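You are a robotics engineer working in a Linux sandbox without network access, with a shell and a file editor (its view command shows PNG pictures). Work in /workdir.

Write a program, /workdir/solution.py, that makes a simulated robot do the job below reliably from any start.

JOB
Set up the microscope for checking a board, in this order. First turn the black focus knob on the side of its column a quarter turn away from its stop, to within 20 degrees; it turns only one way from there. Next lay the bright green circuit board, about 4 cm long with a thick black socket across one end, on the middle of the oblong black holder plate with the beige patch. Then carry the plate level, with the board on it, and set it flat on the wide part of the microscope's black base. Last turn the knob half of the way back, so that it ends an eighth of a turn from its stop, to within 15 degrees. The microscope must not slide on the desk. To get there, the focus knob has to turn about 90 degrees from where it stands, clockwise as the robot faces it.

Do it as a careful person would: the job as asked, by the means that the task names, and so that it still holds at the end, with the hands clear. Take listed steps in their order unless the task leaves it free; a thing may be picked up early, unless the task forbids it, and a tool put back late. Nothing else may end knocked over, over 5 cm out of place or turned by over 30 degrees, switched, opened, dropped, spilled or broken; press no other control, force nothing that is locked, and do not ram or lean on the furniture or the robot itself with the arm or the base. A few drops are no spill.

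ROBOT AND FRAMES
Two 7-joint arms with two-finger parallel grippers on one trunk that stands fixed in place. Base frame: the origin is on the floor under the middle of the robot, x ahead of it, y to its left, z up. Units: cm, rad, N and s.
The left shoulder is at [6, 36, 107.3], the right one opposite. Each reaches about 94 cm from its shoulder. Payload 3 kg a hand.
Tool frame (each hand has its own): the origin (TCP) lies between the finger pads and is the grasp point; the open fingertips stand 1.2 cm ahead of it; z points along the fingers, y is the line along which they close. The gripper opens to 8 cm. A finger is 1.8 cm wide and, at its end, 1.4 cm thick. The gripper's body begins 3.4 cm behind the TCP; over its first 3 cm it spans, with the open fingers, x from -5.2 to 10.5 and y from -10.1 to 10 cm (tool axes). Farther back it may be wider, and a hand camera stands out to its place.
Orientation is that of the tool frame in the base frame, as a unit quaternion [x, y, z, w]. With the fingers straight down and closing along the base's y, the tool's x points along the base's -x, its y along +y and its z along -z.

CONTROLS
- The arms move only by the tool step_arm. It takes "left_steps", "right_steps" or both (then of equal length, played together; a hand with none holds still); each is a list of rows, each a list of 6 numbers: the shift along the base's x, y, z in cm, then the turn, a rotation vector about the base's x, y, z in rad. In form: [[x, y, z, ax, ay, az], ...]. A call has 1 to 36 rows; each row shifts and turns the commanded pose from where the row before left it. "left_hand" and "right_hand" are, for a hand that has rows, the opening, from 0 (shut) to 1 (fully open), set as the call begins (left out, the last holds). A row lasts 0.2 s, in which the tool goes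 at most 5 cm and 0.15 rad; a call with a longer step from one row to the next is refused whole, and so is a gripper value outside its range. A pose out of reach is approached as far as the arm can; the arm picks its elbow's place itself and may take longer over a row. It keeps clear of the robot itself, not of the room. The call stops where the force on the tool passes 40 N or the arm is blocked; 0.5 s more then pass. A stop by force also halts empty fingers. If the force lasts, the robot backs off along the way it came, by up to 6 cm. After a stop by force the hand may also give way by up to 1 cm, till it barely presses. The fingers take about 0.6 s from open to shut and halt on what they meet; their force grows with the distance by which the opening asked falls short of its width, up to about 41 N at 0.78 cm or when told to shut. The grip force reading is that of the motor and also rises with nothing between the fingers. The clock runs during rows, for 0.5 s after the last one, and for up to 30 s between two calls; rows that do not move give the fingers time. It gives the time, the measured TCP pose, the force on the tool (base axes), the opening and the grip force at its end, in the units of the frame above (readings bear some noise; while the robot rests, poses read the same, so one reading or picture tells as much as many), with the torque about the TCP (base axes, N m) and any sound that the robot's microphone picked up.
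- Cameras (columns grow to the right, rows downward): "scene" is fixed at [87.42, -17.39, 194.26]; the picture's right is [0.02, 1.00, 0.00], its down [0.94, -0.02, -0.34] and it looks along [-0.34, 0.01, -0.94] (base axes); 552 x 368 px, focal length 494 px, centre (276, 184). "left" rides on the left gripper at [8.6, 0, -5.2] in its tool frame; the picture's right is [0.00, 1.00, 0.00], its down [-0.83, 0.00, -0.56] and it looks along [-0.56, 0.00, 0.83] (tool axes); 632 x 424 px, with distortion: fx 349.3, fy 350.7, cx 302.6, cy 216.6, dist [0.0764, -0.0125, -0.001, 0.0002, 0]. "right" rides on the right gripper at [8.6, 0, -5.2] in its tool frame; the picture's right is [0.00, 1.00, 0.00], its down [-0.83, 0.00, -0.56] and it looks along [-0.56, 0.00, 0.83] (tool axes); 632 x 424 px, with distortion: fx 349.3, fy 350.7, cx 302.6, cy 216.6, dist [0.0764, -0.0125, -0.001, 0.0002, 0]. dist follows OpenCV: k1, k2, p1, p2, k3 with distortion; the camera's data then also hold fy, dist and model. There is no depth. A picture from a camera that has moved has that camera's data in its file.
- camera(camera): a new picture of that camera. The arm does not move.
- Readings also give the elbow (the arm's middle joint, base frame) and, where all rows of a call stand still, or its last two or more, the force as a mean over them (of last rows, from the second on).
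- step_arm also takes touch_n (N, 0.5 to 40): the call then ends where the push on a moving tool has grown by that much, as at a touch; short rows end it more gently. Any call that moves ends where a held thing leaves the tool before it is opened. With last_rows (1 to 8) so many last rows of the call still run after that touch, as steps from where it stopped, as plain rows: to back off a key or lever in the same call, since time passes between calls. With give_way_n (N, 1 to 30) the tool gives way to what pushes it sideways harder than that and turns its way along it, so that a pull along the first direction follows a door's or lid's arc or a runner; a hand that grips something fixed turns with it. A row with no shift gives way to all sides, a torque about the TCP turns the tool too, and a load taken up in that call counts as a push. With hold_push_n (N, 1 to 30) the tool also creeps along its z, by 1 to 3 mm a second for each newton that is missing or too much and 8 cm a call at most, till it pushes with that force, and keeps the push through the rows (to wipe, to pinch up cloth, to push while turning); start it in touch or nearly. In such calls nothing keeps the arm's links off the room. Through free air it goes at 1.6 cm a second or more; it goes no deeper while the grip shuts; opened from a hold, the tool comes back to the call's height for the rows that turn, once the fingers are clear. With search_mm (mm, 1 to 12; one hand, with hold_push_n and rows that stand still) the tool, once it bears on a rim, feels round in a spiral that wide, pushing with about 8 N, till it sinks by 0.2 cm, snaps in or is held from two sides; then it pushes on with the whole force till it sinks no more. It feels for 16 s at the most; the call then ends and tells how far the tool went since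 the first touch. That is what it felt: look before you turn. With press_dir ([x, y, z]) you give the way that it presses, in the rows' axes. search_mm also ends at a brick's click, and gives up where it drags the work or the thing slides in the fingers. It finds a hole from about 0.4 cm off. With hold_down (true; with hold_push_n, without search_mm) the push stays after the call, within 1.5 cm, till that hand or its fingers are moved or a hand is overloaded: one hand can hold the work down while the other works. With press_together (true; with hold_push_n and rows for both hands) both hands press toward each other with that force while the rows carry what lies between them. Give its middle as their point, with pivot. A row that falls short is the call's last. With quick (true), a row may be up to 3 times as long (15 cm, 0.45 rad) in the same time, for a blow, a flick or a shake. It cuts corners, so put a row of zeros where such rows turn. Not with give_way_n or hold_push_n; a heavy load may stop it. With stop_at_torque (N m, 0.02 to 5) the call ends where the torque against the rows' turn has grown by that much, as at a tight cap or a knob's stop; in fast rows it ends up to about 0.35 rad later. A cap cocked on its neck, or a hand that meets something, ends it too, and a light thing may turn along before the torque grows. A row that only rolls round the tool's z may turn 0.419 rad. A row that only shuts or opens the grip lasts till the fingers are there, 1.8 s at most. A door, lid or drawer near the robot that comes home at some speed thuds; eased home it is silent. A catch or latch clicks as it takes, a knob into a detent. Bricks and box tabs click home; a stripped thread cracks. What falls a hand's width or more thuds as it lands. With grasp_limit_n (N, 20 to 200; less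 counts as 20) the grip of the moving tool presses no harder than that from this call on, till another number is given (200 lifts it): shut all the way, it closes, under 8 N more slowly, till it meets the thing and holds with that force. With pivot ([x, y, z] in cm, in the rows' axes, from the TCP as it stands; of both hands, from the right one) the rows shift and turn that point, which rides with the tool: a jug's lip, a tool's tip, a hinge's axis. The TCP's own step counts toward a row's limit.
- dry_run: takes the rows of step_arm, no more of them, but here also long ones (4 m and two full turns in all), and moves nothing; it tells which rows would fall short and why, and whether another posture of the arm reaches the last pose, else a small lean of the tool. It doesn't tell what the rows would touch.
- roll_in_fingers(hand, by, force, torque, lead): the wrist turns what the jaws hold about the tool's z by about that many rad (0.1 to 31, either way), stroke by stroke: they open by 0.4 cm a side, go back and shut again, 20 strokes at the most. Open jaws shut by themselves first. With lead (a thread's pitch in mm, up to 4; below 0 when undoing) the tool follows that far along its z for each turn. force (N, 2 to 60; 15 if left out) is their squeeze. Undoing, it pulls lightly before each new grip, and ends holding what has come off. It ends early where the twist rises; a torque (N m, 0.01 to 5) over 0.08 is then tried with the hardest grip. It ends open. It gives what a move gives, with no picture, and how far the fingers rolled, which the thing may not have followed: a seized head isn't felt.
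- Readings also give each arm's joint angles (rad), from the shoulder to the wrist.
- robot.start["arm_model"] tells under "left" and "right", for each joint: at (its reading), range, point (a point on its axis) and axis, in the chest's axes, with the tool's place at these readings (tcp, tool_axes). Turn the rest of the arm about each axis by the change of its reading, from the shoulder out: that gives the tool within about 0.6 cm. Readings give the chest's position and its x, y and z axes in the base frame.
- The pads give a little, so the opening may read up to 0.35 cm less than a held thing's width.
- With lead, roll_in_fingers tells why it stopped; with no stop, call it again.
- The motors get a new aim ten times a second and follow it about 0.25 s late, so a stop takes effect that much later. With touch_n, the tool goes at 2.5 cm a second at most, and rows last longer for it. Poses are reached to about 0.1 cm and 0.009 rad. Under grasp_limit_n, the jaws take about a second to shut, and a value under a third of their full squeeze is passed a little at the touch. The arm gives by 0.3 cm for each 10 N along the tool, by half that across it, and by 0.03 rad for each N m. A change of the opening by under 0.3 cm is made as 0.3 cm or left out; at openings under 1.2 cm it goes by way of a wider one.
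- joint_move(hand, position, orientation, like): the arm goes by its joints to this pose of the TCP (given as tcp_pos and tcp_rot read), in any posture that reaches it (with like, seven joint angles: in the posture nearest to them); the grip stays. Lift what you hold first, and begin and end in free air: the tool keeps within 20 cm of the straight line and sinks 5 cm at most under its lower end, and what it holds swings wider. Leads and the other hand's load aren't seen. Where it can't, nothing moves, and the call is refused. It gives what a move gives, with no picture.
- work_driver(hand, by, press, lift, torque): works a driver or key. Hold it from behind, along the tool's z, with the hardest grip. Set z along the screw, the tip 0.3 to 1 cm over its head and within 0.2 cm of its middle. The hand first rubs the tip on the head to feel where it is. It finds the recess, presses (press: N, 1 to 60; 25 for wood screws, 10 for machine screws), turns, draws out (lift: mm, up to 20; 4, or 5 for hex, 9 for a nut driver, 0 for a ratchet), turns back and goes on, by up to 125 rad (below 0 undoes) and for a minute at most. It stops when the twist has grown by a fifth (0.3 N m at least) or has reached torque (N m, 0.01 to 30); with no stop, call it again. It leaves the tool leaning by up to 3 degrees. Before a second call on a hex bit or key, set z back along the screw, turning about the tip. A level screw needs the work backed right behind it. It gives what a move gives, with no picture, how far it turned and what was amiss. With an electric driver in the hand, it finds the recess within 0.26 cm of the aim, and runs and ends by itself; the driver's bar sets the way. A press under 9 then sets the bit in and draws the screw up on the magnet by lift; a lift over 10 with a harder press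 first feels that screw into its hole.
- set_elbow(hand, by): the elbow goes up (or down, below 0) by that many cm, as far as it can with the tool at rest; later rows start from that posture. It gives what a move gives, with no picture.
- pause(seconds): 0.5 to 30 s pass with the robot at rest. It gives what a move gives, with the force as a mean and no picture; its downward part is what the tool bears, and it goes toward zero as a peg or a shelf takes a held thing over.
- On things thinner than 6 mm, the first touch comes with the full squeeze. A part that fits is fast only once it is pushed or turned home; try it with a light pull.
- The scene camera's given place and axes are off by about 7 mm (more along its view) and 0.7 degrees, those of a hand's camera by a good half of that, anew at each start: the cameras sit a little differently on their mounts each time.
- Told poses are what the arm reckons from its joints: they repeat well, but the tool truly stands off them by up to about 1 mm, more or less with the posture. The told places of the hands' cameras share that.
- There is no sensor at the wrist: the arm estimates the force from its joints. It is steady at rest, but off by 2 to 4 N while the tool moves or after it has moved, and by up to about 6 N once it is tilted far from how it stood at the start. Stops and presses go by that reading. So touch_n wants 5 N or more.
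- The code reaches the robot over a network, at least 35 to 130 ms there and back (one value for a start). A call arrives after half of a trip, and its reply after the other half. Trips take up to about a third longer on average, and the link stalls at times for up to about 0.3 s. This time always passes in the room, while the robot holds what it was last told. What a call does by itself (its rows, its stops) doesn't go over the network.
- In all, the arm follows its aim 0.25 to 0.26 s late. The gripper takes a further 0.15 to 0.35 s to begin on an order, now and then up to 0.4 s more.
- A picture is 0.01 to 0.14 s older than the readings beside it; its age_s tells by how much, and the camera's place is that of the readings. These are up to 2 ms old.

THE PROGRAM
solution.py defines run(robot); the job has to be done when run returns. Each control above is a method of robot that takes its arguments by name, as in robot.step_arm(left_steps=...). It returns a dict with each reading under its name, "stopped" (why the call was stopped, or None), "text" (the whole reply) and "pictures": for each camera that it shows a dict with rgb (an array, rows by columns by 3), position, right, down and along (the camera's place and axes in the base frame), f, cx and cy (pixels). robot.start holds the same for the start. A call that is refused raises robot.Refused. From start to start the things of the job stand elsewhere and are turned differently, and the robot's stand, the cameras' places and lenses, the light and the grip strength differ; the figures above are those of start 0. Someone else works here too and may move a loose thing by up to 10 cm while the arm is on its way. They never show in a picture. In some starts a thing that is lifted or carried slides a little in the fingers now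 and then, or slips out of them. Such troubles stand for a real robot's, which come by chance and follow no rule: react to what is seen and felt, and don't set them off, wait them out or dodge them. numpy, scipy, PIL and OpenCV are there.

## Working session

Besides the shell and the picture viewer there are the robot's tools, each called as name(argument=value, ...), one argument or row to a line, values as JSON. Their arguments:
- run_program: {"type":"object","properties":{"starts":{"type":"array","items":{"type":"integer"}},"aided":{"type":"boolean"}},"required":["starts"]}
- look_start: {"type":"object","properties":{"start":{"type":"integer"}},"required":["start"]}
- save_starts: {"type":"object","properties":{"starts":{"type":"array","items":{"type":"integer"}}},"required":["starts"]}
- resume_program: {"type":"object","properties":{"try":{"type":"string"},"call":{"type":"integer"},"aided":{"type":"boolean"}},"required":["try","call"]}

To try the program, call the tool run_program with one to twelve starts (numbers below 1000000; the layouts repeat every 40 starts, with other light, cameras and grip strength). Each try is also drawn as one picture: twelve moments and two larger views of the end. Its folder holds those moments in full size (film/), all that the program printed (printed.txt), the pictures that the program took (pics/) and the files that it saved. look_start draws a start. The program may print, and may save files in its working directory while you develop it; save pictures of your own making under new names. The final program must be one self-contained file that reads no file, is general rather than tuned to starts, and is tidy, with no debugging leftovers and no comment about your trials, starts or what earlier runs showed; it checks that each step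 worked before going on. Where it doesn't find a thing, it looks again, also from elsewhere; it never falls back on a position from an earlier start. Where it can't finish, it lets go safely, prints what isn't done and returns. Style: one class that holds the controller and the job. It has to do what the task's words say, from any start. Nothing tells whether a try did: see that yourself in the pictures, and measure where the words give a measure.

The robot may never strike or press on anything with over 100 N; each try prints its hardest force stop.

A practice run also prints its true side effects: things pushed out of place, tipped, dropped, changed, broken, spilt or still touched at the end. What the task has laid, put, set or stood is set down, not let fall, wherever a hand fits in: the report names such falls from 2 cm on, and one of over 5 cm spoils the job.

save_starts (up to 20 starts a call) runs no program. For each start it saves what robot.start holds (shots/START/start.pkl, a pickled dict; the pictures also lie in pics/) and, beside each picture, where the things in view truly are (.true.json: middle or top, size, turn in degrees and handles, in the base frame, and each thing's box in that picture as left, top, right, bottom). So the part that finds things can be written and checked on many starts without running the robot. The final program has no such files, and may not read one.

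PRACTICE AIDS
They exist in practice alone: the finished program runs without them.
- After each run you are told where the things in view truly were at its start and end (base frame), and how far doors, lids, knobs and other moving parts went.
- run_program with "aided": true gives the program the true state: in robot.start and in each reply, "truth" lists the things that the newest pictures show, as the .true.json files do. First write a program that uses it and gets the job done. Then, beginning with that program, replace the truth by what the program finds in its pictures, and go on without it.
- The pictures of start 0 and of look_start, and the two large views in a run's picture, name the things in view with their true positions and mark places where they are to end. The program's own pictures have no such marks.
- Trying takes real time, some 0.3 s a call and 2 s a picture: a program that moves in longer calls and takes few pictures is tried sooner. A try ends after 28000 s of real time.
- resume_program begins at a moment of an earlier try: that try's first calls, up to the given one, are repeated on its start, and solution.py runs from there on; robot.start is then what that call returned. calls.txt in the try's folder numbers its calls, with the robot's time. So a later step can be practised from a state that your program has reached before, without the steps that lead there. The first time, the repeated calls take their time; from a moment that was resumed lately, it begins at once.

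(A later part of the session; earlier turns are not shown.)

View /workdir/pics/v.png

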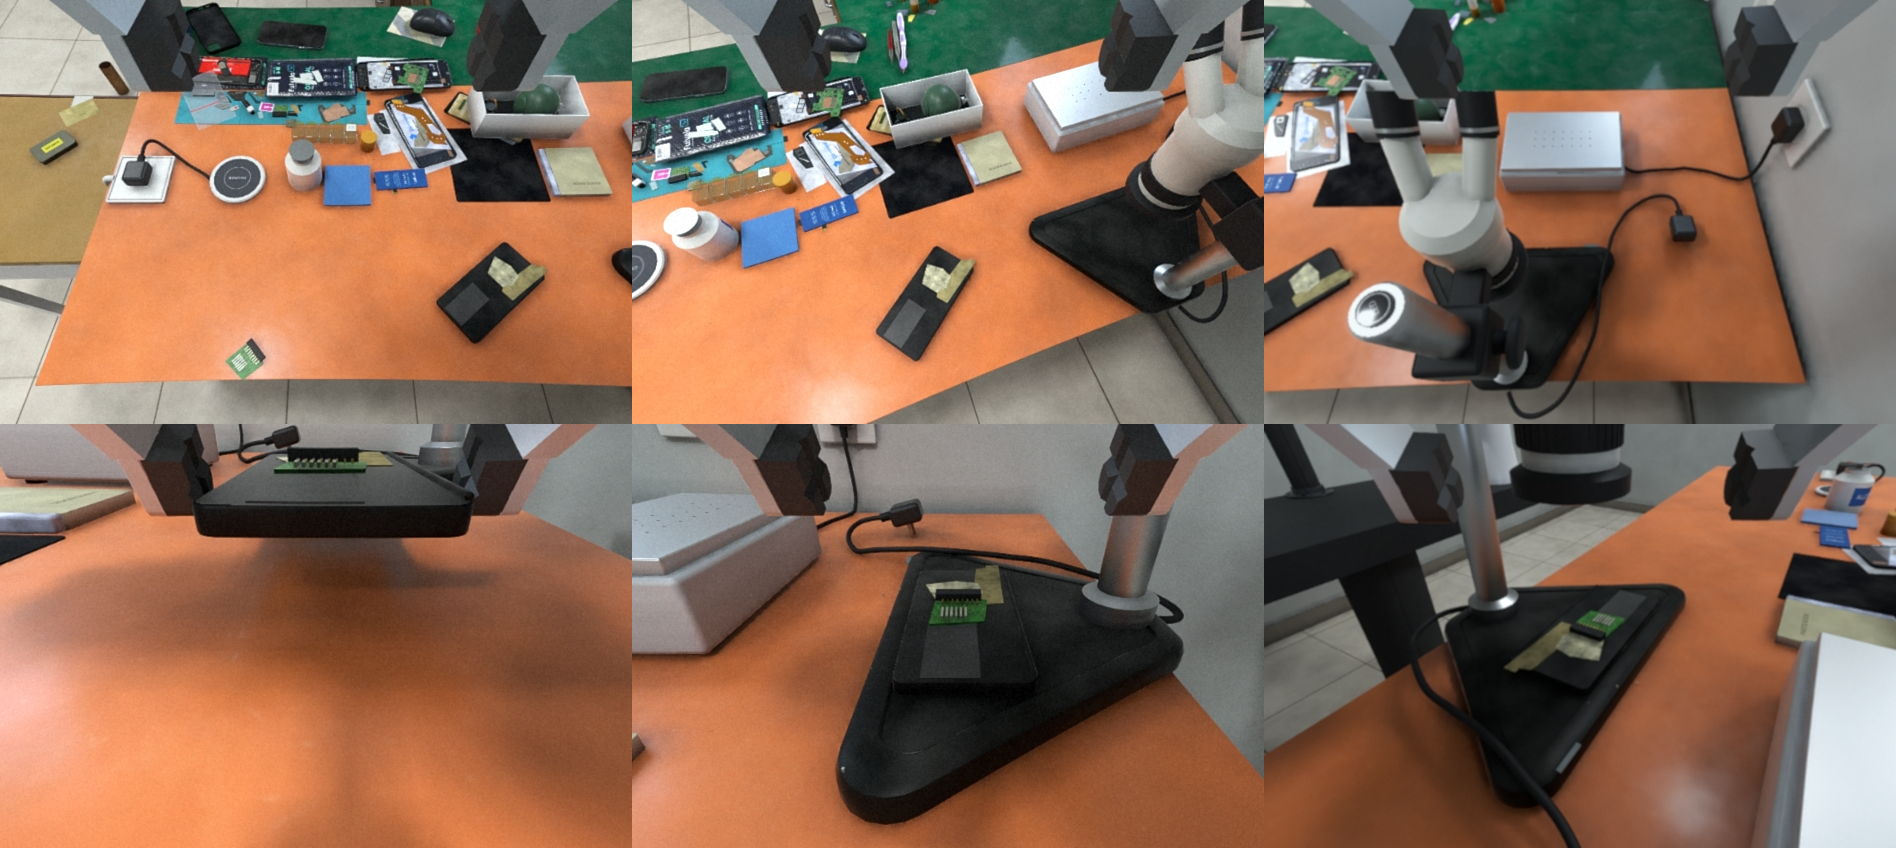

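```bash
cd /workdir/dev && wc -l p1_geometry.py p2_vision.py p3_job.py tail.py && cat build.sh && cat p1_geometry.py
```

```text
  270 p1_geometry.py
  414 p2_vision.py
  695 p3_job.py
   55 tail.py
 1434 total
#!/bin/bash
# builds lib.py (for offline tests) and solution.py (with the debug tail unless "final" is given)
cd /workdir/dev
cat p1_geometry.py p2_vision.py p3_job.py > lib.py
if [ "$1" = final ]; then cp lib.py ../solution.py; else cat lib.py tail.py > ../solution.py; fi
"""Sets up the stereo microscope: knob a quarter turn, board on plate, plate on base, knob half back.

Things are found by colour patterns, measured by fitting the outlines of their shapes to the hand
cameras' pictures, and reached on paths that are checked against a model of the arms and the desk.
Lengths are in cm, angles in rad unless a name says degrees; a pose is a 4 x 4 matrix.
"""
from itertools import product
from types import SimpleNamespace

import cv2
import numpy as np
from scipy import ndimage
from scipy.spatial import ConvexHull
from scipy.spatial.transform import Rotation

HANDS = ("left", "right")
X, Y, Z = np.eye(3)
STILL = [0.0] * 6

USUAL_DESK_HEIGHT = 76.0        # a first guess; pictures and touch correct it
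TIP = 1.2                       # from the TCP to the fingertips
PAD = 0.85                      # half of a finger's width
FULL_OPENING = 8.0
HOVER = 10.0                    # how far back along its fingers a hand looks before it grips
REACH = 80.5                    # from a shoulder to the point 20.7 behind the TCP
TALLEST = 36.0                  # what the desk is taken to carry until it has been surveyed

# The microscope's frame: on the desk under the column, x toward the eyepieces, the knob toward -y.
BASE_TOP = 1.6
KNOB = np.array([0.0, -4.33, 20.0])
KNOB_WIDTH = 4.1
RISE_PER_DEGREE = 1 / 60        # the knob and the head climb the column as the knob turns
PLATE_SPOT = 10.7               # x of the plate's middle on the wide part of the base

# The plate's frame: under its middle, x toward the beige patch.
PLATE_SIZE = np.array([14.7, 7.15, 0.8])
PLATE_MIDDLE = np.array([0.0, 0.2, PLATE_SIZE[2]])      # of the free top, beside the raised edge

# The board's frame: under its middle, x toward the socket.
SOCKET = np.array([1.72, 0.08, 0.0])
SOCKET_SIZE = np.array([0.85, 3.12, 0.7])


# ---------------------------------------------------------------- geometry

def unit(v):
    return v / np.linalg.norm(v, axis=-1, keepdims=True)


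def pose(position=(0, 0, 0), turn=(0, 0, 0)):
    """The pose with this position and rotation vector."""
    result = np.eye(4)
    result[:3, :3] = Rotation.from_rotvec(turn).as_matrix()
    result[:3, 3] = position
    return result


def facing(position, z, y):
    """The pose at a position with these z and y axes."""
    result = pose(position)
    result[:3, :3] = np.stack([np.cross(y, z), y, z], 1)
    return result


def shifted(frame, shift):
    return pose(shift) @ frame


def backed(tool, distance=HOVER):
    return shifted(tool, -distance * tool[:3, 2])


def level(frame, height):
    """The upright pose at a height that has a frame's place and heading."""
    return pose([*frame[:2, 3], height], heading(frame) * Z)


def inverse(frame):
    return np.linalg.inv(frame)


def carry(frame, points):
    """Points given in a frame (or in each of many), in the axes that the frame is given in."""
    return points @ np.swapaxes(frame[..., :3, :3], -1, -2) + frame[..., None, :3, 3]


def heading(frame):
    return np.arctan2(frame[1, 0], frame[0, 0])


def wrapped(angle):
    return (angle + np.pi) % (2 * np.pi) - np.pi


def difference(start, end):
    """Shift and rotation vector, in base axes, that lead from start to end (or many of them)."""
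    turn = end[..., :3, :3] @ np.swapaxes(start[..., :3, :3], -1, -2)
    vector = Rotation.from_matrix(turn.reshape(-1, 3, 3)).as_rotvec().reshape(turn.shape[:-1])
    return end[..., :3, 3] - start[..., :3, 3], vector


def gap(start, end):
    """Distance and angle between two poses."""
    return tuple(np.linalg.norm(part, axis=-1) for part in difference(start, end))


def between(keys, step, turn):
    """Fills in paths (n, k, 4, 4) with evenly spaced poses; also gives the keys' new indices."""
    poses, indices = [keys[:, 0]], [0]
    for k in range(keys.shape[1] - 1):
        start = keys[:, k]
        shift, vector = difference(start, keys[:, k + 1])
        count = int(max(np.linalg.norm(shift, axis=1).max() / step,
                        np.linalg.norm(vector, axis=1).max() / turn)) + 1
        for share in np.arange(1, count + 1) / count:
            filled = start.copy()
            filled[:, :3, :3] = Rotation.from_rotvec(vector * share).as_matrix() @ start[:, :3, :3]
            filled[:, :3, 3] += shift * share
            poses.append(filled)
        indices.append(len(poses) - 1)
    return np.stack(poses, 1), indices


def shortfall(value, wanted):
    """A cost that grows from 0 to 1 as a value sinks from what is wanted to nothing."""
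    return np.maximum(1 - value / wanted, 0) ** 2


def lattice(*axes):
    """All points whose coordinates are taken from these lists."""
    return np.array(list(product(*axes)), float)


def to_box(points, middle, half):
    beyond = np.abs(points - middle) - half
    return np.linalg.norm(np.maximum(beyond, 0), axis=-1) + np.minimum(beyond.max(-1), 0)


def to_drum(points, x, y, radius, bottom, top):
    side = np.hypot(points[..., 0] - x, points[..., 1] - y) - radius
    end = np.maximum(bottom - points[..., 2], points[..., 2] - top)
    return np.hypot(np.maximum(side, 0), np.maximum(end, 0)) + np.minimum(np.maximum(side, end), 0)


def to_rod(points, start, end, radius):
    start, span = np.array(start), np.subtract(end, start)
    share = np.clip((points - start) @ span / (span @ span), 0, 1)
    return np.linalg.norm(points - start - share[..., None] * span, axis=-1) - radius


def outside_base(points):
    """How far points of the microscope's frame lie outside its base, seen from above."""
    x, y = points[..., 0], np.abs(points[..., 1])
    return np.max([x - 15.9, -2.9 - x, y - 14.2, 0.843 * y - 0.538 * x - 5.05], 0)


def to_microscope(points, rise):
    """Distance of points of the microscope's frame from all of it above the base but the knob."""
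    head = points - rise * Z
    return np.min([to_drum(points, 0, 0, 1.5, 0, 33.6),
                   to_drum(points, 0, 0, 2.3, 0, 3.2),
                   to_box(head, (0, 0, 20), (2.55, 2.55, 3)),
                   to_box(head, (4, 0.3, 19.3), (3, 1.5, 1.2)),
                   to_drum(head, 9.3, 0.73, 4.2, 12.2, 14.2),
                   to_drum(head, 9.3, 0.73, 3.8, 13, 27.1),
                   to_rod(head, (10.5, 3.3, 26.3), (15.7, 3.9, 31.9), 1.8),
                   to_rod(head, (10.5, -1.85, 26.3), (15.7, -2.45, 31.9), 1.8)], 0)


# ---------------------------------------------------------------- the arms

BALL = unit(lattice(*[[-1, 0, 1]] * 3)[np.arange(27) != 13])


def beads(start, end, count, radius):
    return np.c_[np.linspace(start, end, count), np.full(count, radius)]


# Spheres (x, y, z, radius) that cover the hand, its camera and the wrist, in the tool's frame.
HAND_SPHERES = np.vstack(
    [beads((x, -8.9, -4.7), (x, 8.9, -4.7), 9, 1.3) for x in (-1, 1)]
    + [beads((0, -8, -7), (0, 8, -7), 7, 2.4), beads((0, -7.5, -11.5), (0, 7.5, -11.5), 4, 2.8),
       beads((-4.1, -1.1, -5.5), (-4.1, 1.1, -5.5), 2, 1.3),
       beads((-4.1, -1.1, -7.5), (-4.1, 1.1, -7.5), 2, 1.3),
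       beads((9.3, -1, -6.3), (9.3, 1, -6.3), 2, 1.8), beads((3.5, 0, -9), (7, 0, -7.3), 3, 1.0),
       beads((0, 0, -13), (0, 0, -15.5), 2, 4.9), beads((0, 0, -19), (0, 0, -25), 3, 5.4)])


def finger_spheres(opening):
    finger = np.array([[0, 0.7, 0.3, 0.9], [0, 1.4, -1.2, 1.0], [0, 1.9, -2.8, 1.1]])
    finger[:, 1] += opening / 2
    return np.vstack([finger, finger * [1, -1, 1, 1]])


def finger_corners(opening):
    finger = np.vstack([lattice([-1, 1], [-0.1, 1.5], [1.35]), lattice([-1.25, 1.25], [-0.1, 2.9], [-3])])
    finger[:, 1] += opening / 2
    return [finger, finger * [1, -1, 1]]


def top_grip(spot, yaw, lean, width, play, lift, force, cost):
    """A grip from above on a thing lying flat, the hand leaning toward its camera.

    The fingers open by play on each side, and their tips stay lift above what they touched.
    """
    height = lift + TIP * np.cos(lean) + PAD * abs(np.sin(lean))
    tool = pose(spot, yaw * Z) @ facing(height * Z, [-np.sin(lean), 0, -np.cos(lean)], -Y)
    return SimpleNamespace(tool=tool, width=width, opening=min(width + 2 * play, FULL_OPENING),
                           lift=lift, force=force, cost=cost)


def read_arm(start, hand):
    """The arm's joints in the base frame, from the robot's own model."""
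    model = start["arm_model"][hand]
    chest = pose(start["chest position"])
    chest[:3, :3] = np.transpose(start["chest axes"])
    axes = unit(np.array(model["axis"]) @ chest[:3, :3].T)
    tool = pose(model["tcp"], Rotation.from_matrix(np.transpose(model["tool_axes"])).as_rotvec())
    low, high = np.transpose(model["range"])
    return SimpleNamespace(zero=np.array(model["at"]), low=low, high=high, axes=axes,
                           points=carry(chest, np.array(model["point"])), tool=chest @ tool,
                           skews=[np.cross(np.eye(3), axis) for axis in axes],
                           side=1 if hand == "left" else -1)


def forward(arm, joints):
    """Tool poses, and the joints' points and axes, for postures (n, 7)."""
    frame = np.tile(np.eye(4), (len(joints), 1, 1))
    points, axes = [], []
    for j, skew in enumerate(arm.skews):
        turn = frame[:, :3, :3]
        points.append(turn @ arm.points[j] + frame[:, :3, 3])
        axes.append(turn @ arm.axes[j])
        angle = (joints[:, j] - arm.zero[j])[:, None, None]
        turn = turn @ (np.eye(3) + np.sin(angle) * skew + (1 - np.cos(angle)) * (skew @ skew))
        frame[:, :3, :3] = turn
        frame[:, :3, 3] = points[-1] - turn @ arm.points[j]
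    return frame @ arm.tool, np.stack(points, 1), np.stack(axes, 1)


def solve(arm, goals, joints, rounds):
    """Moves postures toward tool poses by least joint motion, as the robot does; also the miss."""
    lever = 30.0
    for done in range(rounds + 1):
        tool, points, axes = forward(arm, joints)
        shift = goals[:, :3, 3] - tool[:, :3, 3]
        if done == rounds:
            twist = np.linalg.norm(goals[:, :3, :3] - tool[:, :3, :3], axis=(1, 2))
            return joints, np.linalg.norm(shift, axis=1) + 10 * twist
        error = np.c_[shift / lever, np.cross(tool[:, :3, :3], goals[:, :3, :3], axis=1).sum(2) / 2]
        jacobian = np.concatenate([np.cross(axes, tool[:, None, :3, 3] - points) / lever, axes], 2)
        damping = (1e-4 + 0.05 * (error ** 2).sum(1))[:, None, None] * np.eye(6)
        step = jacobian @ np.linalg.solve(jacobian.transpose(0, 2, 1) @ jacobian + damping,
                                          error[..., None])
        joints = np.clip(joints + np.clip(step[..., 0], -0.4, 0.4), arm.low, arm.high)


LINK_RADII = np.array([5.2, 5.8, 3.6, 3.8, 5.2, 6, 6, 6.2, 6.2, 6.5])


def link_spheres(arm, points, axes):
    """Middles (n, 10, 3) of the spheres that cover forearm, elbow and upper arm."""
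    wrist, elbow = points[:, 4], points[:, 3]
    along = axes[:, 4] * np.sign((axes[:, 4] * (wrist - elbow)).sum(1))[:, None]
    bulge = -arm.side * axes[:, 5]
    forearm = [wrist - back * along + out * bulge
               for back, out in ((0, 0), (0, 7), (8, 9), (13, 8), (18, 4), (22, 0), (29, 0))]
    return np.stack(forearm + [elbow + 5.5 * axes[:, 3], elbow - 5.5 * axes[:, 3],
                               0.7 * points[:, 2] + 0.3 * points[:, 1]], 1)
```

```bash
cd /workdir/dev && cat p2_vision.py
```

```text
# ---------------------------------------------------------------- shapes of the things

DARK, PLAIN, LIGHT = -1, 0, 1


def lathe(origin, axis, profile, sides=24):
    """Corners of a round body; the profile lists (distance along the axis, radius)."""
    axis = unit(np.array(axis, float))
    across = unit(np.cross(axis, Z if abs(axis[2]) < 0.99 else X))
    angles = np.arange(sides) * 2 * np.pi / sides
    ring = np.outer(np.cos(angles), across) + np.outer(np.sin(angles), np.cross(axis, across))
    return np.vstack([np.add(origin, along * axis) + radius * ring for along, radius in profile])


def slab(corners, bottom, top, radius=0.02, bevel=0.0):
    """Corners of a flat body whose outline runs round these points at some radius."""
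    profile = [(bottom, radius - bevel), (bottom + bevel, radius),
               (top - bevel, radius), (top, radius - bevel)]
    return np.vstack([lathe((x, y, 0), Z, profile, 16) for x, y in corners])


def solid(corners, shade, rises=False):
    """A convex part of a thing, with its faces and the edges between them."""
    hull = ConvexHull(corners)
    face, k = np.divmod(np.arange(hull.neighbors.size), 3)
    edges = np.c_[hull.simplices[face, (k + 1) % 3], hull.simplices[face, (k + 2) % 3],
                  face, hull.neighbors[face, k]]
    return SimpleNamespace(corners=corners, faces=hull.equations, shade=shade, rises=rises,
                           planes=np.unique(hull.equations.round(4), axis=0),
                           edges=edges[edges[:, 2] < edges[:, 3]], middle=corners.mean(0))


def microscope_parts():
    head = (9.31, 0.74, 0)
    fixed = [(np.vstack([slab(lattice([13.57], [-11.88, 11.88]), 0, 1.55, 2.32, 0.2),
                         slab(lattice([-0.81], [-3.05, 3.05]), 0, 1.55, 2.04, 0.2)]), DARK),
             (lathe((0, 0, 0), Z, [(1.5, 2.15), (2.8, 2.15), (3.2, 1.5)]), PLAIN),
             (lathe((0, 0, 0), Z, [(3.2, 1.49), (33.1, 1.49)]), PLAIN)]
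    rising = [(slab(lattice([-2.23, 2.23], [-2.23, 2.23]), 17.05, 22.95, 0.3, 0.2), DARK),
              (lathe((0, 0, 20), -Y, [(3.87, 1.87), (4.06, 2.07), (4.6, 2.07), (4.8, 1.87)]), DARK),
              (lathe((0, 0, 20), -Y, [(2.5, 0.95), (3.87, 0.95)]), DARK),
              (slab(lattice([2.2, 6.5], [-0.96, 1.52]), 18.2, 20.57, 0.2, 0.12), DARK),
              (lathe(head, Z, [(12.6, 4.15), (14.17, 4.15)]), DARK),
              (lathe(head, Z, [(15.33, 3.53), (17.34, 3.53)]), DARK),
              (lathe(head, Z, [(14.17, 3.28), (22.5, 3.28)]), LIGHT),
              (lathe(head, Z, [(22.5, 3.28), (23.2, 3.79), (26.23, 3.79), (27.2, 2.82)]), LIGHT)]
    for side in (-1, 1):
        top, down = (16.12, 0.73 + 3.16 * side, 32.42), (-0.64, -0.06 * side, -0.7)
        rising += [(lathe(top, down, [(0, 1.47), (2.57, 1.47)]), DARK),
                   (lathe(top, down, [(2.57, 1.29), (9.5, 1.29)]), LIGHT)]
    return [solid(*part) for part in fixed] + [solid(*part, rises=True) for part in rising]


def plate_parts():
    length, width, top = PLATE_SIZE
    body = lattice([0.6 - length / 2, length / 2 - 0.6], [0.6 - width / 2, width / 2 - 0.6])
    patch = [(1.32, 1.83), (4.12, 2.83), (4.76, 0.47), (4.4, -1.17), (2.79, -1.45), (1.37, -0.84)]
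    tape = [(0.82, -1.12), (1.37, -0.78), (7.46, -1.14), (8.29, -2.09), (8.32, -3.12), (0.9, -2.78)]
    return [solid(slab(body, 0, top, 0.6, 0.1), DARK), solid(slab(patch, top, top + 0.05), LIGHT),
            solid(slab(tape, top, top + 0.03), LIGHT)]


def board_parts():
    card = [(-2.1, 1.87), (1.3, 1.78), (1.43, -1.82), (-1.68, -1.47)]
    socket = SOCKET[:2] + lattice([-0.5, 0.5], [-0.5, 0.5]) * SOCKET_SIZE[:2]
    return [solid(slab(card, 0, 0.16), PLAIN), solid(slab(socket, 0, SOCKET_SIZE[2]), DARK)]


# A pattern lists (colour, height, weight, points seen from above): what a thing looks like roughly.
MICROSCOPE_PATTERN = [
    ("drab", 1.5, 2, [(x, y) for x, y in lattice(range(0, 16, 3), range(-12, 13, 3))
                      if outside_base(np.array([x, y])) < -1]),
    ("dark", 1.5, 2, [(14, -11), (14, 11), (14, -7), (14, 7), (10, -9), (10, 9), (6, -6), (6, 6),
                      (14.5, 0), (2, -4), (2, 4)]),
    ("desk", 0, 2, [(x, side * (0.64 * x + 9.5)) for x in range(0, 13, 3) for side in (-1, 1)]
     + [(19, y) for y in range(-12, 13, 6)]),
    ("drab", 13.5, 1, lattice([7, 11.5], [-1.5, 3])),
    ("dark", 20, 1, [(-1, -1), (-1, 1), (1, -1), (1, 1), (0, -3.5), (4, 0)]),
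    ("white", 25, 2, lattice([7.5, 9.3, 11], [-1, 0.7, 2.5])),
    ("dark", 31.5, 1.5, [(15.3, -2.4), (15.3, 3.9)]),
    ("drab", 31.5, 0.5, [(0, 0)])]
PLATE_PATTERN = [
    ("grey", 0.8, 2, lattice([-6.3, -4.7, -3.1], [-2.5, -0.8, 0.8, 2.5])),
    ("dark", 0.8, 1, [(6, 0.5), (6, 2.3), (-6, -2.5), (-4, -2.5), (0, 2.8), (-1, -2.8)]),
    ("beige", 0.8, 2.5, [(3, 0), (3.5, 1.3), (3.8, 0), (3, 1), (3, -2), (4.7, -2), (6.3, -2.1)]),
    ("desk", 0.4, 2, np.vstack([lattice(range(-6, 7, 3), [-4.9, 4.9]),
                                lattice([-8.7, 9.2], [-1, 2])]))]
BOARD_PATTERN = [
    ("green", 0.2, 3, [(-1.6, 1.4), (-1.6, 0), (-1.2, -1), (-0.4, -1.1), (0.3, -1.1), (0.3, 0),
                       (0.3, 1.3), (-0.6, 1.5)]),
    ("dark", 0.6, 1.5, lattice([1.75], [-1, 0, 1.1])),
    ("ground", 0.2, 2, np.vstack([lattice([-1.5, 0, 1.5], [-2.8, 2.8]),
                                  lattice([-3, 3.2], [-1.2, 1.2])]))]

# Edges of a dark finger pad: start, end and the way out of the pad, y counted from its inner face.
PAD_EDGES = np.array([[(0.83, 0.952, 0.98), (0.83, 0.954, -0.29), Y],
                      [(0.65, 0.808, -0.41), (-0.75, 0.803, -0.41), Y],
                      [(0.785, 0.1, 1.18), (0.785, 0.65, 1.18), Z],
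                      [(-0.83, 0.1, -0.41), (-0.83, 0.55, -0.41), -X]])


# ---------------------------------------------------------------- pictures

def ramp(value, start, end):
    return np.clip((value - start) / (end - start), 0, 1)


def colour_maps(rgb):
    """How well each pixel fits each colour, with the orange desk as the measure of the light."""
    image = cv2.GaussianBlur(rgb.astype(np.float32), (0, 0), 0.7) + 1
    r, g, b = cv2.split(image)
    orange = (r > 90) & (b < 0.6 * r) & (g < 0.75 * r) & (g > 0.42 * r) & (g > b)
    if orange.mean() > 0.02:
        usual = np.array([200, 118, 74], np.float32)
        gain = usual / np.median(image[orange], 0)
        r, g, b = cv2.split(image * np.sqrt(gain * gain.mean()))
    top, low = np.maximum(np.maximum(r, g), b), np.minimum(np.minimum(r, g), b)
    neutral = ramp(top - low - 0.15 * top, 28, 12)
    maps = {"desk": ramp(g / r, 0.86, 0.78) * ramp(r, 60, 90) * ramp(b / r, 0.18, 0.26)
            * ramp(b / g, 1.05, 0.95) * ramp(g / r, 0.35, 0.45),
            "orange": ramp(g / r, 0.72, 0.68) * ramp(r, 80, 110) * ramp(b / g, 0.9, 0.8),
            "dark": ramp(top, 95, 60) * neutral,
            "grey": ramp(top, 140, 105) * neutral,
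            "white": ramp(low, 90, 130) * neutral,
            "drab": neutral,
            "beige": ramp(top, 70, 100) * ramp(g / r, 0.78, 0.86) * ramp(g / r, 1.15, 1.05)
            * ramp(b / g, 0.97, 0.9),
            "green": ramp(g / r, 0.92, 1.15) * ramp(b / g, 0.85, 0.68) * ramp(g, 45, 65)}
    maps["ground"] = np.maximum(np.maximum(maps["desk"], maps["grey"]), 0.6 * maps["beige"])
    return maps


def project(view, points, frame=None):
    """Pixels at which a view shows points; those far outside its field get pixels far off it."""
    frame = view.frame if frame is None else frame
    seen = (points - frame[:3, 3]) @ frame[:3, :3]
    depth = np.maximum(seen[..., 2], 0.5)
    x, y = seen[..., 0] / depth, seen[..., 1] / depth
    k1, k2, p1, p2, k3 = view.dist
    square = np.minimum(x * x + y * y, 3)
    scale = 1 + square * (k1 + square * (k2 + square * k3))
    pixels = np.stack([x * scale + 2 * p1 * x * y + p2 * (square + 2 * x * x),
                       y * scale + 2 * p2 * x * y + p1 * (square + 2 * y * y)], -1)
    return np.where(seen[..., 2:] > 0.5, np.clip(pixels, -9, 9) * view.focal + view.centre, -9999)


def sample(image, pixels):
    """An image's values at a table of pixels; zero outside it."""
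    return cv2.remap(image, pixels.astype(np.float32), None, cv2.INTER_LINEAR)


def hide(view, bodies):
    """Takes convex bodies, each given by its corners, out of what a view shows."""
    for corners in bodies:
        pixels = project(view, corners)
        if pixels.min() > -9999:
            cv2.fillConvexPoly(view.open, cv2.convexHull(np.rint(pixels).astype(np.int32)), 0)


def ground(middle, reach, cell):
    """A square table of points on a level plane round a middle, its rows along x."""
    steps = np.arange(-int(reach / cell), int(reach / cell) + 1) * cell
    return middle + np.stack([*np.meshgrid(steps, steps, indexing="ij"),
                              np.zeros((len(steps),) * 2)], -1)


def colour_at(views, colour, points, unseen):
    """The mean fit of a colour at a table of points, over the views that show them."""
    total, count = 0.3 * unseen, 0.3
    for view in views:
        pixels = project(view, points)
        shown = sample(view.open, pixels)
        total, count = total + shown * sample(view.colours[colour], pixels), count + shown
    return total / count


def match_pattern(views, pattern, middle, reach, cell, count=1):
    """The places within reach of a middle that look most like a pattern, as (score, pose)."""
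    border = int(max(np.hypot(*np.transpose(part[3])).max() for part in pattern) / cell) + 2
    points = ground(middle, reach + border * cell, cell)
    size = len(points) - 2 * border
    layers = [colour_at(views, colour, points + height * Z, 0.35).astype(np.float32)
              for colour, height, _, _ in pattern]
    yaws = np.radians(np.arange(0, 360, 7.5))
    scores = np.zeros((len(yaws), size, size), np.float32)
    for score, yaw in zip(scores, yaws):
        turn = pose(turn=yaw * Z)[:2, :2]
        for layer, (_, _, weight, spots) in zip(layers, pattern):
            cells = np.rint(np.array(spots) @ turn.T / cell).astype(int) + border
            score += weight / len(cells) * sum(layer[i:i + size, j:j + size] for i, j in cells)
    best = scores.max(0) / sum(part[2] for part in pattern)
    peaks = np.argwhere(best == ndimage.maximum_filter(best, border | 1))
    peaks = sorted(map(tuple, peaks), key=lambda peak: -best[peak])[:count]
    return [(best[i, j], pose(points[i + border, j + border], yaws[scores[:, i, j].argmax()] * Z))
            for i, j in peaks]


def likeness(views, pattern, frame):
    """How well the colours round a pose fit a pattern, from 0 to 1."""
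    fits = [colour_at(views, colour, carry(frame, np.c_[spots, np.full(len(spots), height)])[None],
                      0.35).mean() for colour, height, _, spots in pattern]
    return np.average(fits, weights=[part[2] for part in pattern])


def first_hit(part, eye, rays):
    """How far rays from an eye go before they meet a part."""
    slope = rays @ part.planes[:, :3].T
    length = -(part.planes[:, :3] @ eye + part.planes[:, 3]) / np.where(slope == 0, 1e-9, slope)
    enter = np.where(slope < 0, length, 0).max(1)
    return np.where(enter < np.where(slope >= 0, length, np.inf).min(1), enter, np.inf)


def outline(parts, eye, rise, focal):
    """Points on the outlines of a thing's parts that an eye in its frame can see.

    Gives the points, the way along and out of each outline, whether the point rises with the
    head, and whether the picture gets lighter (1) or darker (-1) outward, or either (0).
    """
    found = []
    for part in parts:
        here = eye - part.rises * rise * Z
        front = part.faces[:, :3] @ here + part.faces[:, 3] > 0
        rim = part.edges[front[part.edges[:, 2]] != front[part.edges[:, 3]]]
        start = part.corners[rim[:, 0]]
        span = part.corners[rim[:, 1]] - start
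        lengths = focal * np.linalg.norm(unit(start + span - here) - unit(start - here), axis=1)
        marks = np.arange(2, lengths.sum(), 4)
        edge = np.searchsorted(lengths.cumsum(), marks)
        share = 1 - (lengths.cumsum()[edge] - marks) / lengths[edge]
        points, along = start[edge] + share[:, None] * span[edge], unit(span[edge])
        out = unit(np.cross(along, points - here))
        out *= np.sign((out * (points - part.middle)).sum(1))[:, None]
        distance = np.linalg.norm(points - here, axis=1)
        inner, outer = (unit(points - here + side * out * distance[:, None] * 2.5 / focal)
                        for side in (-1, 1))
        own = np.minimum(first_hit(part, here, inner), distance)
        visible, behind = np.ones(len(points), bool), np.full(len(points), np.inf)
        backdrop = np.full(len(points), 2)
        for other in parts:
            if other is not part:
                there = eye - other.rises * rise * Z
                beside = first_hit(other, there, outer)
                visible &= (first_hit(other, there, inner) > own - 0.02) & (beside > distance - 0.5)
                backdrop[beside < behind] = other.shade
                behind = np.minimum(behind, beside)
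        contrast = np.where(part.shade == DARK, 1, np.where(backdrop == DARK, -1, 0))
        found.append(np.c_[points, along, out, np.full(len(points), part.rises), contrast]
                     [visible & (backdrop != part.shade)])
    found = np.vstack(found)
    return found[:, :3], found[:, 3:6], found[:, 6:9], found[:, 9], found[:, 10]


def find_edges(view, frame, points, along, out, contrast, reach):
    """Looks across expected edges for real ones: their pixels, normals, and which were found."""
    pixels = project(view, points, frame)
    tangent = unit(project(view, points + 0.01 * along, frame) - pixels + 1e-9)
    normal = tangent[:, ::-1] * [1, -1]
    normal *= np.sign(((project(view, points + 0.01 * out, frame) - pixels) * normal).sum(1))[:, None]
    steps = np.arange(-reach - 1, reach + 1.1, 0.5)
    across = pixels[:, None] + normal[:, None] * steps[:, None]
    profile = sum(sample(view.smooth, across + side * tangent[:, None]) for side in (-1.5, 0, 1.5))
    slope = (profile[:, 2:] - profile[:, :-2]) / 3
    fitting = contrast[:, None] * (slope.max(2) + slope.min(2)) >= 0
    strength = np.sqrt((slope ** 2).mean(2)) * fitting * (sample(view.open, across)[:, 1:-1] > 0.99)
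    before, peak, after = strength[:, :-2], strength[:, 1:-1], strength[:, 2:]
    merit = ((peak >= before) & (peak > after) & (before > 0) & (after > 0)
             ) * np.minimum(peak, 15 + 0.2 * peak) * np.exp(-(steps[2:-2] / reach) ** 2)
    best = np.arange(len(points)), merit.argmax(1)
    bend = np.minimum(before[best] - 2 * peak[best] + after[best], -1e-6)
    offset = steps[2:-2][best[1]] + 0.25 * np.clip((before[best] - after[best]) / bend, -2, 2)
    return pixels + normal * offset[:, None], normal, (merit[best] > 0) & (peak[best] > 4)


def linearised(misses, values, reach):
    """Normal equations of a robust least squares step for a function that gives misses in pixels."""
    miss = misses(values)
    slopes = np.stack([misses(values + 1e-4 * step) - miss for step in np.eye(len(values))], 1) / 1e-4
    weights = 0.25 / (1 + (4 * miss / reach) ** 2)
    return slopes.T @ (slopes * weights[:, None]), slopes.T @ (weights * miss), miss


def moved(frame, change):
    return frame @ pose(change[:3], change[3:6])


def fit_shape(parts, start, rise, doubt, views, reaches):
    """Fits a thing's pose and its head's rise to views, each of which may be off by its own doubt.

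    doubt is the spread of the first guess: shift and turn in the thing's axes, and rise.
    Edges are sought as far off as the reaches say, one for each round.
    Gives the pose, the rise and the share of the outline in view that lies on an edge.
    """
    prior = np.diag(np.r_[np.array(doubt, float) ** -2, np.zeros(6 * len(views))])
    for k, view in enumerate(views):
        prior[7 + 6 * k:13 + 6 * k, 7 + 6 * k:13 + 6 * k] = np.linalg.inv(view.doubt)
    values = np.zeros(len(prior))
    for distance in reaches:
        matrix, gradient, expected, met = prior.copy(), prior @ values, 20, 0
        for k, view in enumerate(views):
            own = np.r_[:7, 7 + 6 * k:13 + 6 * k]

            def camera(v):
                return inverse(moved(start, v)) @ moved(view.frame, v[7:])

            frame = camera(values[own])
            points, along, out, rises, contrast = outline(parts, frame[:3, 3], rise + values[6],
                                                          view.focal[0])
            if not len(points):
                continue
            points, lifts = points + rise * rises[:, None] * Z, rises[:, None] * Z
            reach = np.clip(round(distance * view.focal[0]
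                                  / np.linalg.norm(points.mean(0) - frame[:3, 3])), 2.5, 24)
            placed = points + values[6] * lifts
            edges, normals, found = find_edges(view, frame, placed, along, out, contrast, reach)

            def misses(v):
                pixels = project(view, points + v[6] * lifts, camera(v))
                return ((pixels - edges) * normals).sum(1)[found]

            square, slope, miss = linearised(misses, values[own], reach)
            matrix[np.ix_(own, own)] += square
            gradient[own] += slope
            expected += (sample(view.open, project(view, placed, frame)[None]) > 0.99).sum()
            met += (np.abs(miss) < 1.3).sum()
        values -= np.linalg.solve(matrix, gradient)
    return moved(start, values), rise + values[6], met / expected


def fit_mount(views, mount):
    """A hand camera's true pose in the tool's frame and its doubt, from the open fingers' pads."""
    shares = np.linspace(0, 1, 9)[:, None]
    points = np.vstack([start + shares * (end - start) for start, end, _ in PAD_EDGES])
    along = np.repeat(unit(PAD_EDGES[:, 1] - PAD_EDGES[:, 0]), len(shares), 0)
    points, along, out = (np.vstack([side, side * [1, -1, 1]]) for side in (
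        points + FULL_OPENING / 2 * Y, along, np.repeat(PAD_EDGES[:, 2], len(shares), 0)))
    shifts = lattice(*[np.arange(-1.2, 1.21, 0.08)] * 2, np.arange(-1.8, 1.81, 0.15))
    inner, outer = (project(views[0], points + side * out - (shifts @ mount[:3, :3].T)[:, None], mount)
                    for side in (-0.09, 0.09))
    shown = np.maximum(inner[..., 1], outer[..., 1]) < views[0].smooth.shape[0] - 2
    merit = 0
    for view in views:
        shade = np.log(view.smooth.mean(2) + 20)
        step = np.clip(sample(shade, outer) - sample(shade, inner), -0.5, 0.8)
        merit = merit + (step * shown).sum(1) / (shown.sum(1) + 15)
    values = np.r_[shifts[merit.argmax()], 0, 0, 0]
    prior = np.diag(np.array([0.3, 0.3, 0.5, 0.005, 0.005, 0.005]) ** -2)
    for reach in (6, 5, 4, 3, 2.5):
        matrix, gradient = prior.copy(), prior @ values
        for view in views:
            whole = SimpleNamespace(**{**vars(view), "open": np.ones_like(view.open)})
            edges, normals, found = find_edges(whole, moved(mount, values), points, along, out,
                                               np.ones(len(points)), reach)
            square, slope, _ = linearised(
                lambda v: ((project(view, points, moved(mount, v)) - edges) * normals).sum(1)[found],
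                values, reach)
            matrix, gradient = matrix + square / len(views), gradient + slope / len(views)
        values = values - np.linalg.solve(matrix, gradient)
    return moved(mount, values), np.linalg.inv(matrix)


def stereo_points(first, second):
    """Points on everything but the bare desk that two views side by side both show."""
    line = second.frame[:3, 3] - first.frame[:3, 3]
    if line @ first.frame[:3, 0] < 0:
        return stereo_points(second, first)
    down = unit(np.cross(first.frame[:3, 2], line))
    axes = np.stack([unit(line), down, np.cross(unit(line), down)])
    focal, (rows, columns), spare = first.focal[0], first.open.shape, 128
    u, v = np.meshgrid(np.arange(-spare, columns) - first.centre[0], np.arange(rows) - first.centre[1])
    rays = np.stack([u / focal, v / focal, np.ones_like(u)], -1) @ axes
    pixels = [project(view, view.frame[:3, 3] + 10 * rays) for view in (first, second)]
    images = [sample(view.smooth, p).astype(np.uint8) for view, p in zip((first, second), pixels)]
    matcher = cv2.StereoSGBM_create(16, spare - 16, 5, P1=600, P2=4800, disp12MaxDiff=1,
                                    uniquenessRatio=12, speckleWindowSize=120, speckleRange=1,
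                                    mode=cv2.STEREO_SGBM_MODE_HH)
    disparity = matcher.compute(*images) / 16
    partner = np.stack(np.meshgrid(np.arange(u.shape[1]), np.arange(rows)), -1) \
        - disparity[..., None] * [1, 0]
    usable = [sample(view.open * (1 - view.colours["desk"]), p)
              for view, p in zip((first, second), pixels)]
    good = (disparity >= 16) & (usable[0] > 0.9) & (sample(usable[1], partner) > 0.9)
    return first.frame[:3, 3] + rays[good] * (focal * np.linalg.norm(line) / disparity[good])[:, None]



def fit_desk(views, height):
    """The orange desk top's middle, x along it and y away from the robot, and its half size."""
    points = ground(np.array([55, 0, height]), 110, 1.0)
    orange = np.max([sample(view.open * view.colours["orange"], project(view, points))
                     for view in views], 0) > 0.5
    orange = ndimage.binary_opening(orange, iterations=2)
    if not orange.any():
        raise RuntimeError("the desk is not in sight")
    patches = ndimage.label(ndimage.binary_dilation(orange, iterations=5))[0]
    top = points[orange & (patches == np.bincount(patches[orange]).argmax())]
    middle, size, degrees = cv2.minAreaRect(top[:, :2].astype(np.float32))
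    desk = pose([*middle, height], np.radians(degrees + 90 * (size[0] < size[1])) * Z)
    if desk[:2, 1] @ middle < 0:
        desk = desk @ pose(turn=np.pi * Z)
    return desk, np.array([max(size), min(size)]) / 2


def clutter_distances(points, shape):
    """Distances from whatever stands on the desk, on a 1 cm grid, from points on its surfaces."""
    cells = np.rint(points[points[:, 2] > 1.8]).astype(int)
    cells = cells[(cells >= 0).all(1) & (cells < shape).all(1)]
    counts = np.zeros(shape)
    np.add.at(counts, tuple(cells.T), 1)
    surfaces = (counts >= 4) & (ndimage.uniform_filter(counts, 3) * 27 >= 60)
    filled = np.maximum.accumulate(surfaces[..., ::-1], 2)[..., ::-1]
    if not filled.any():
        return np.full(shape, 99.0)
    return ndimage.distance_transform_edt(~filled) - 0.6
```

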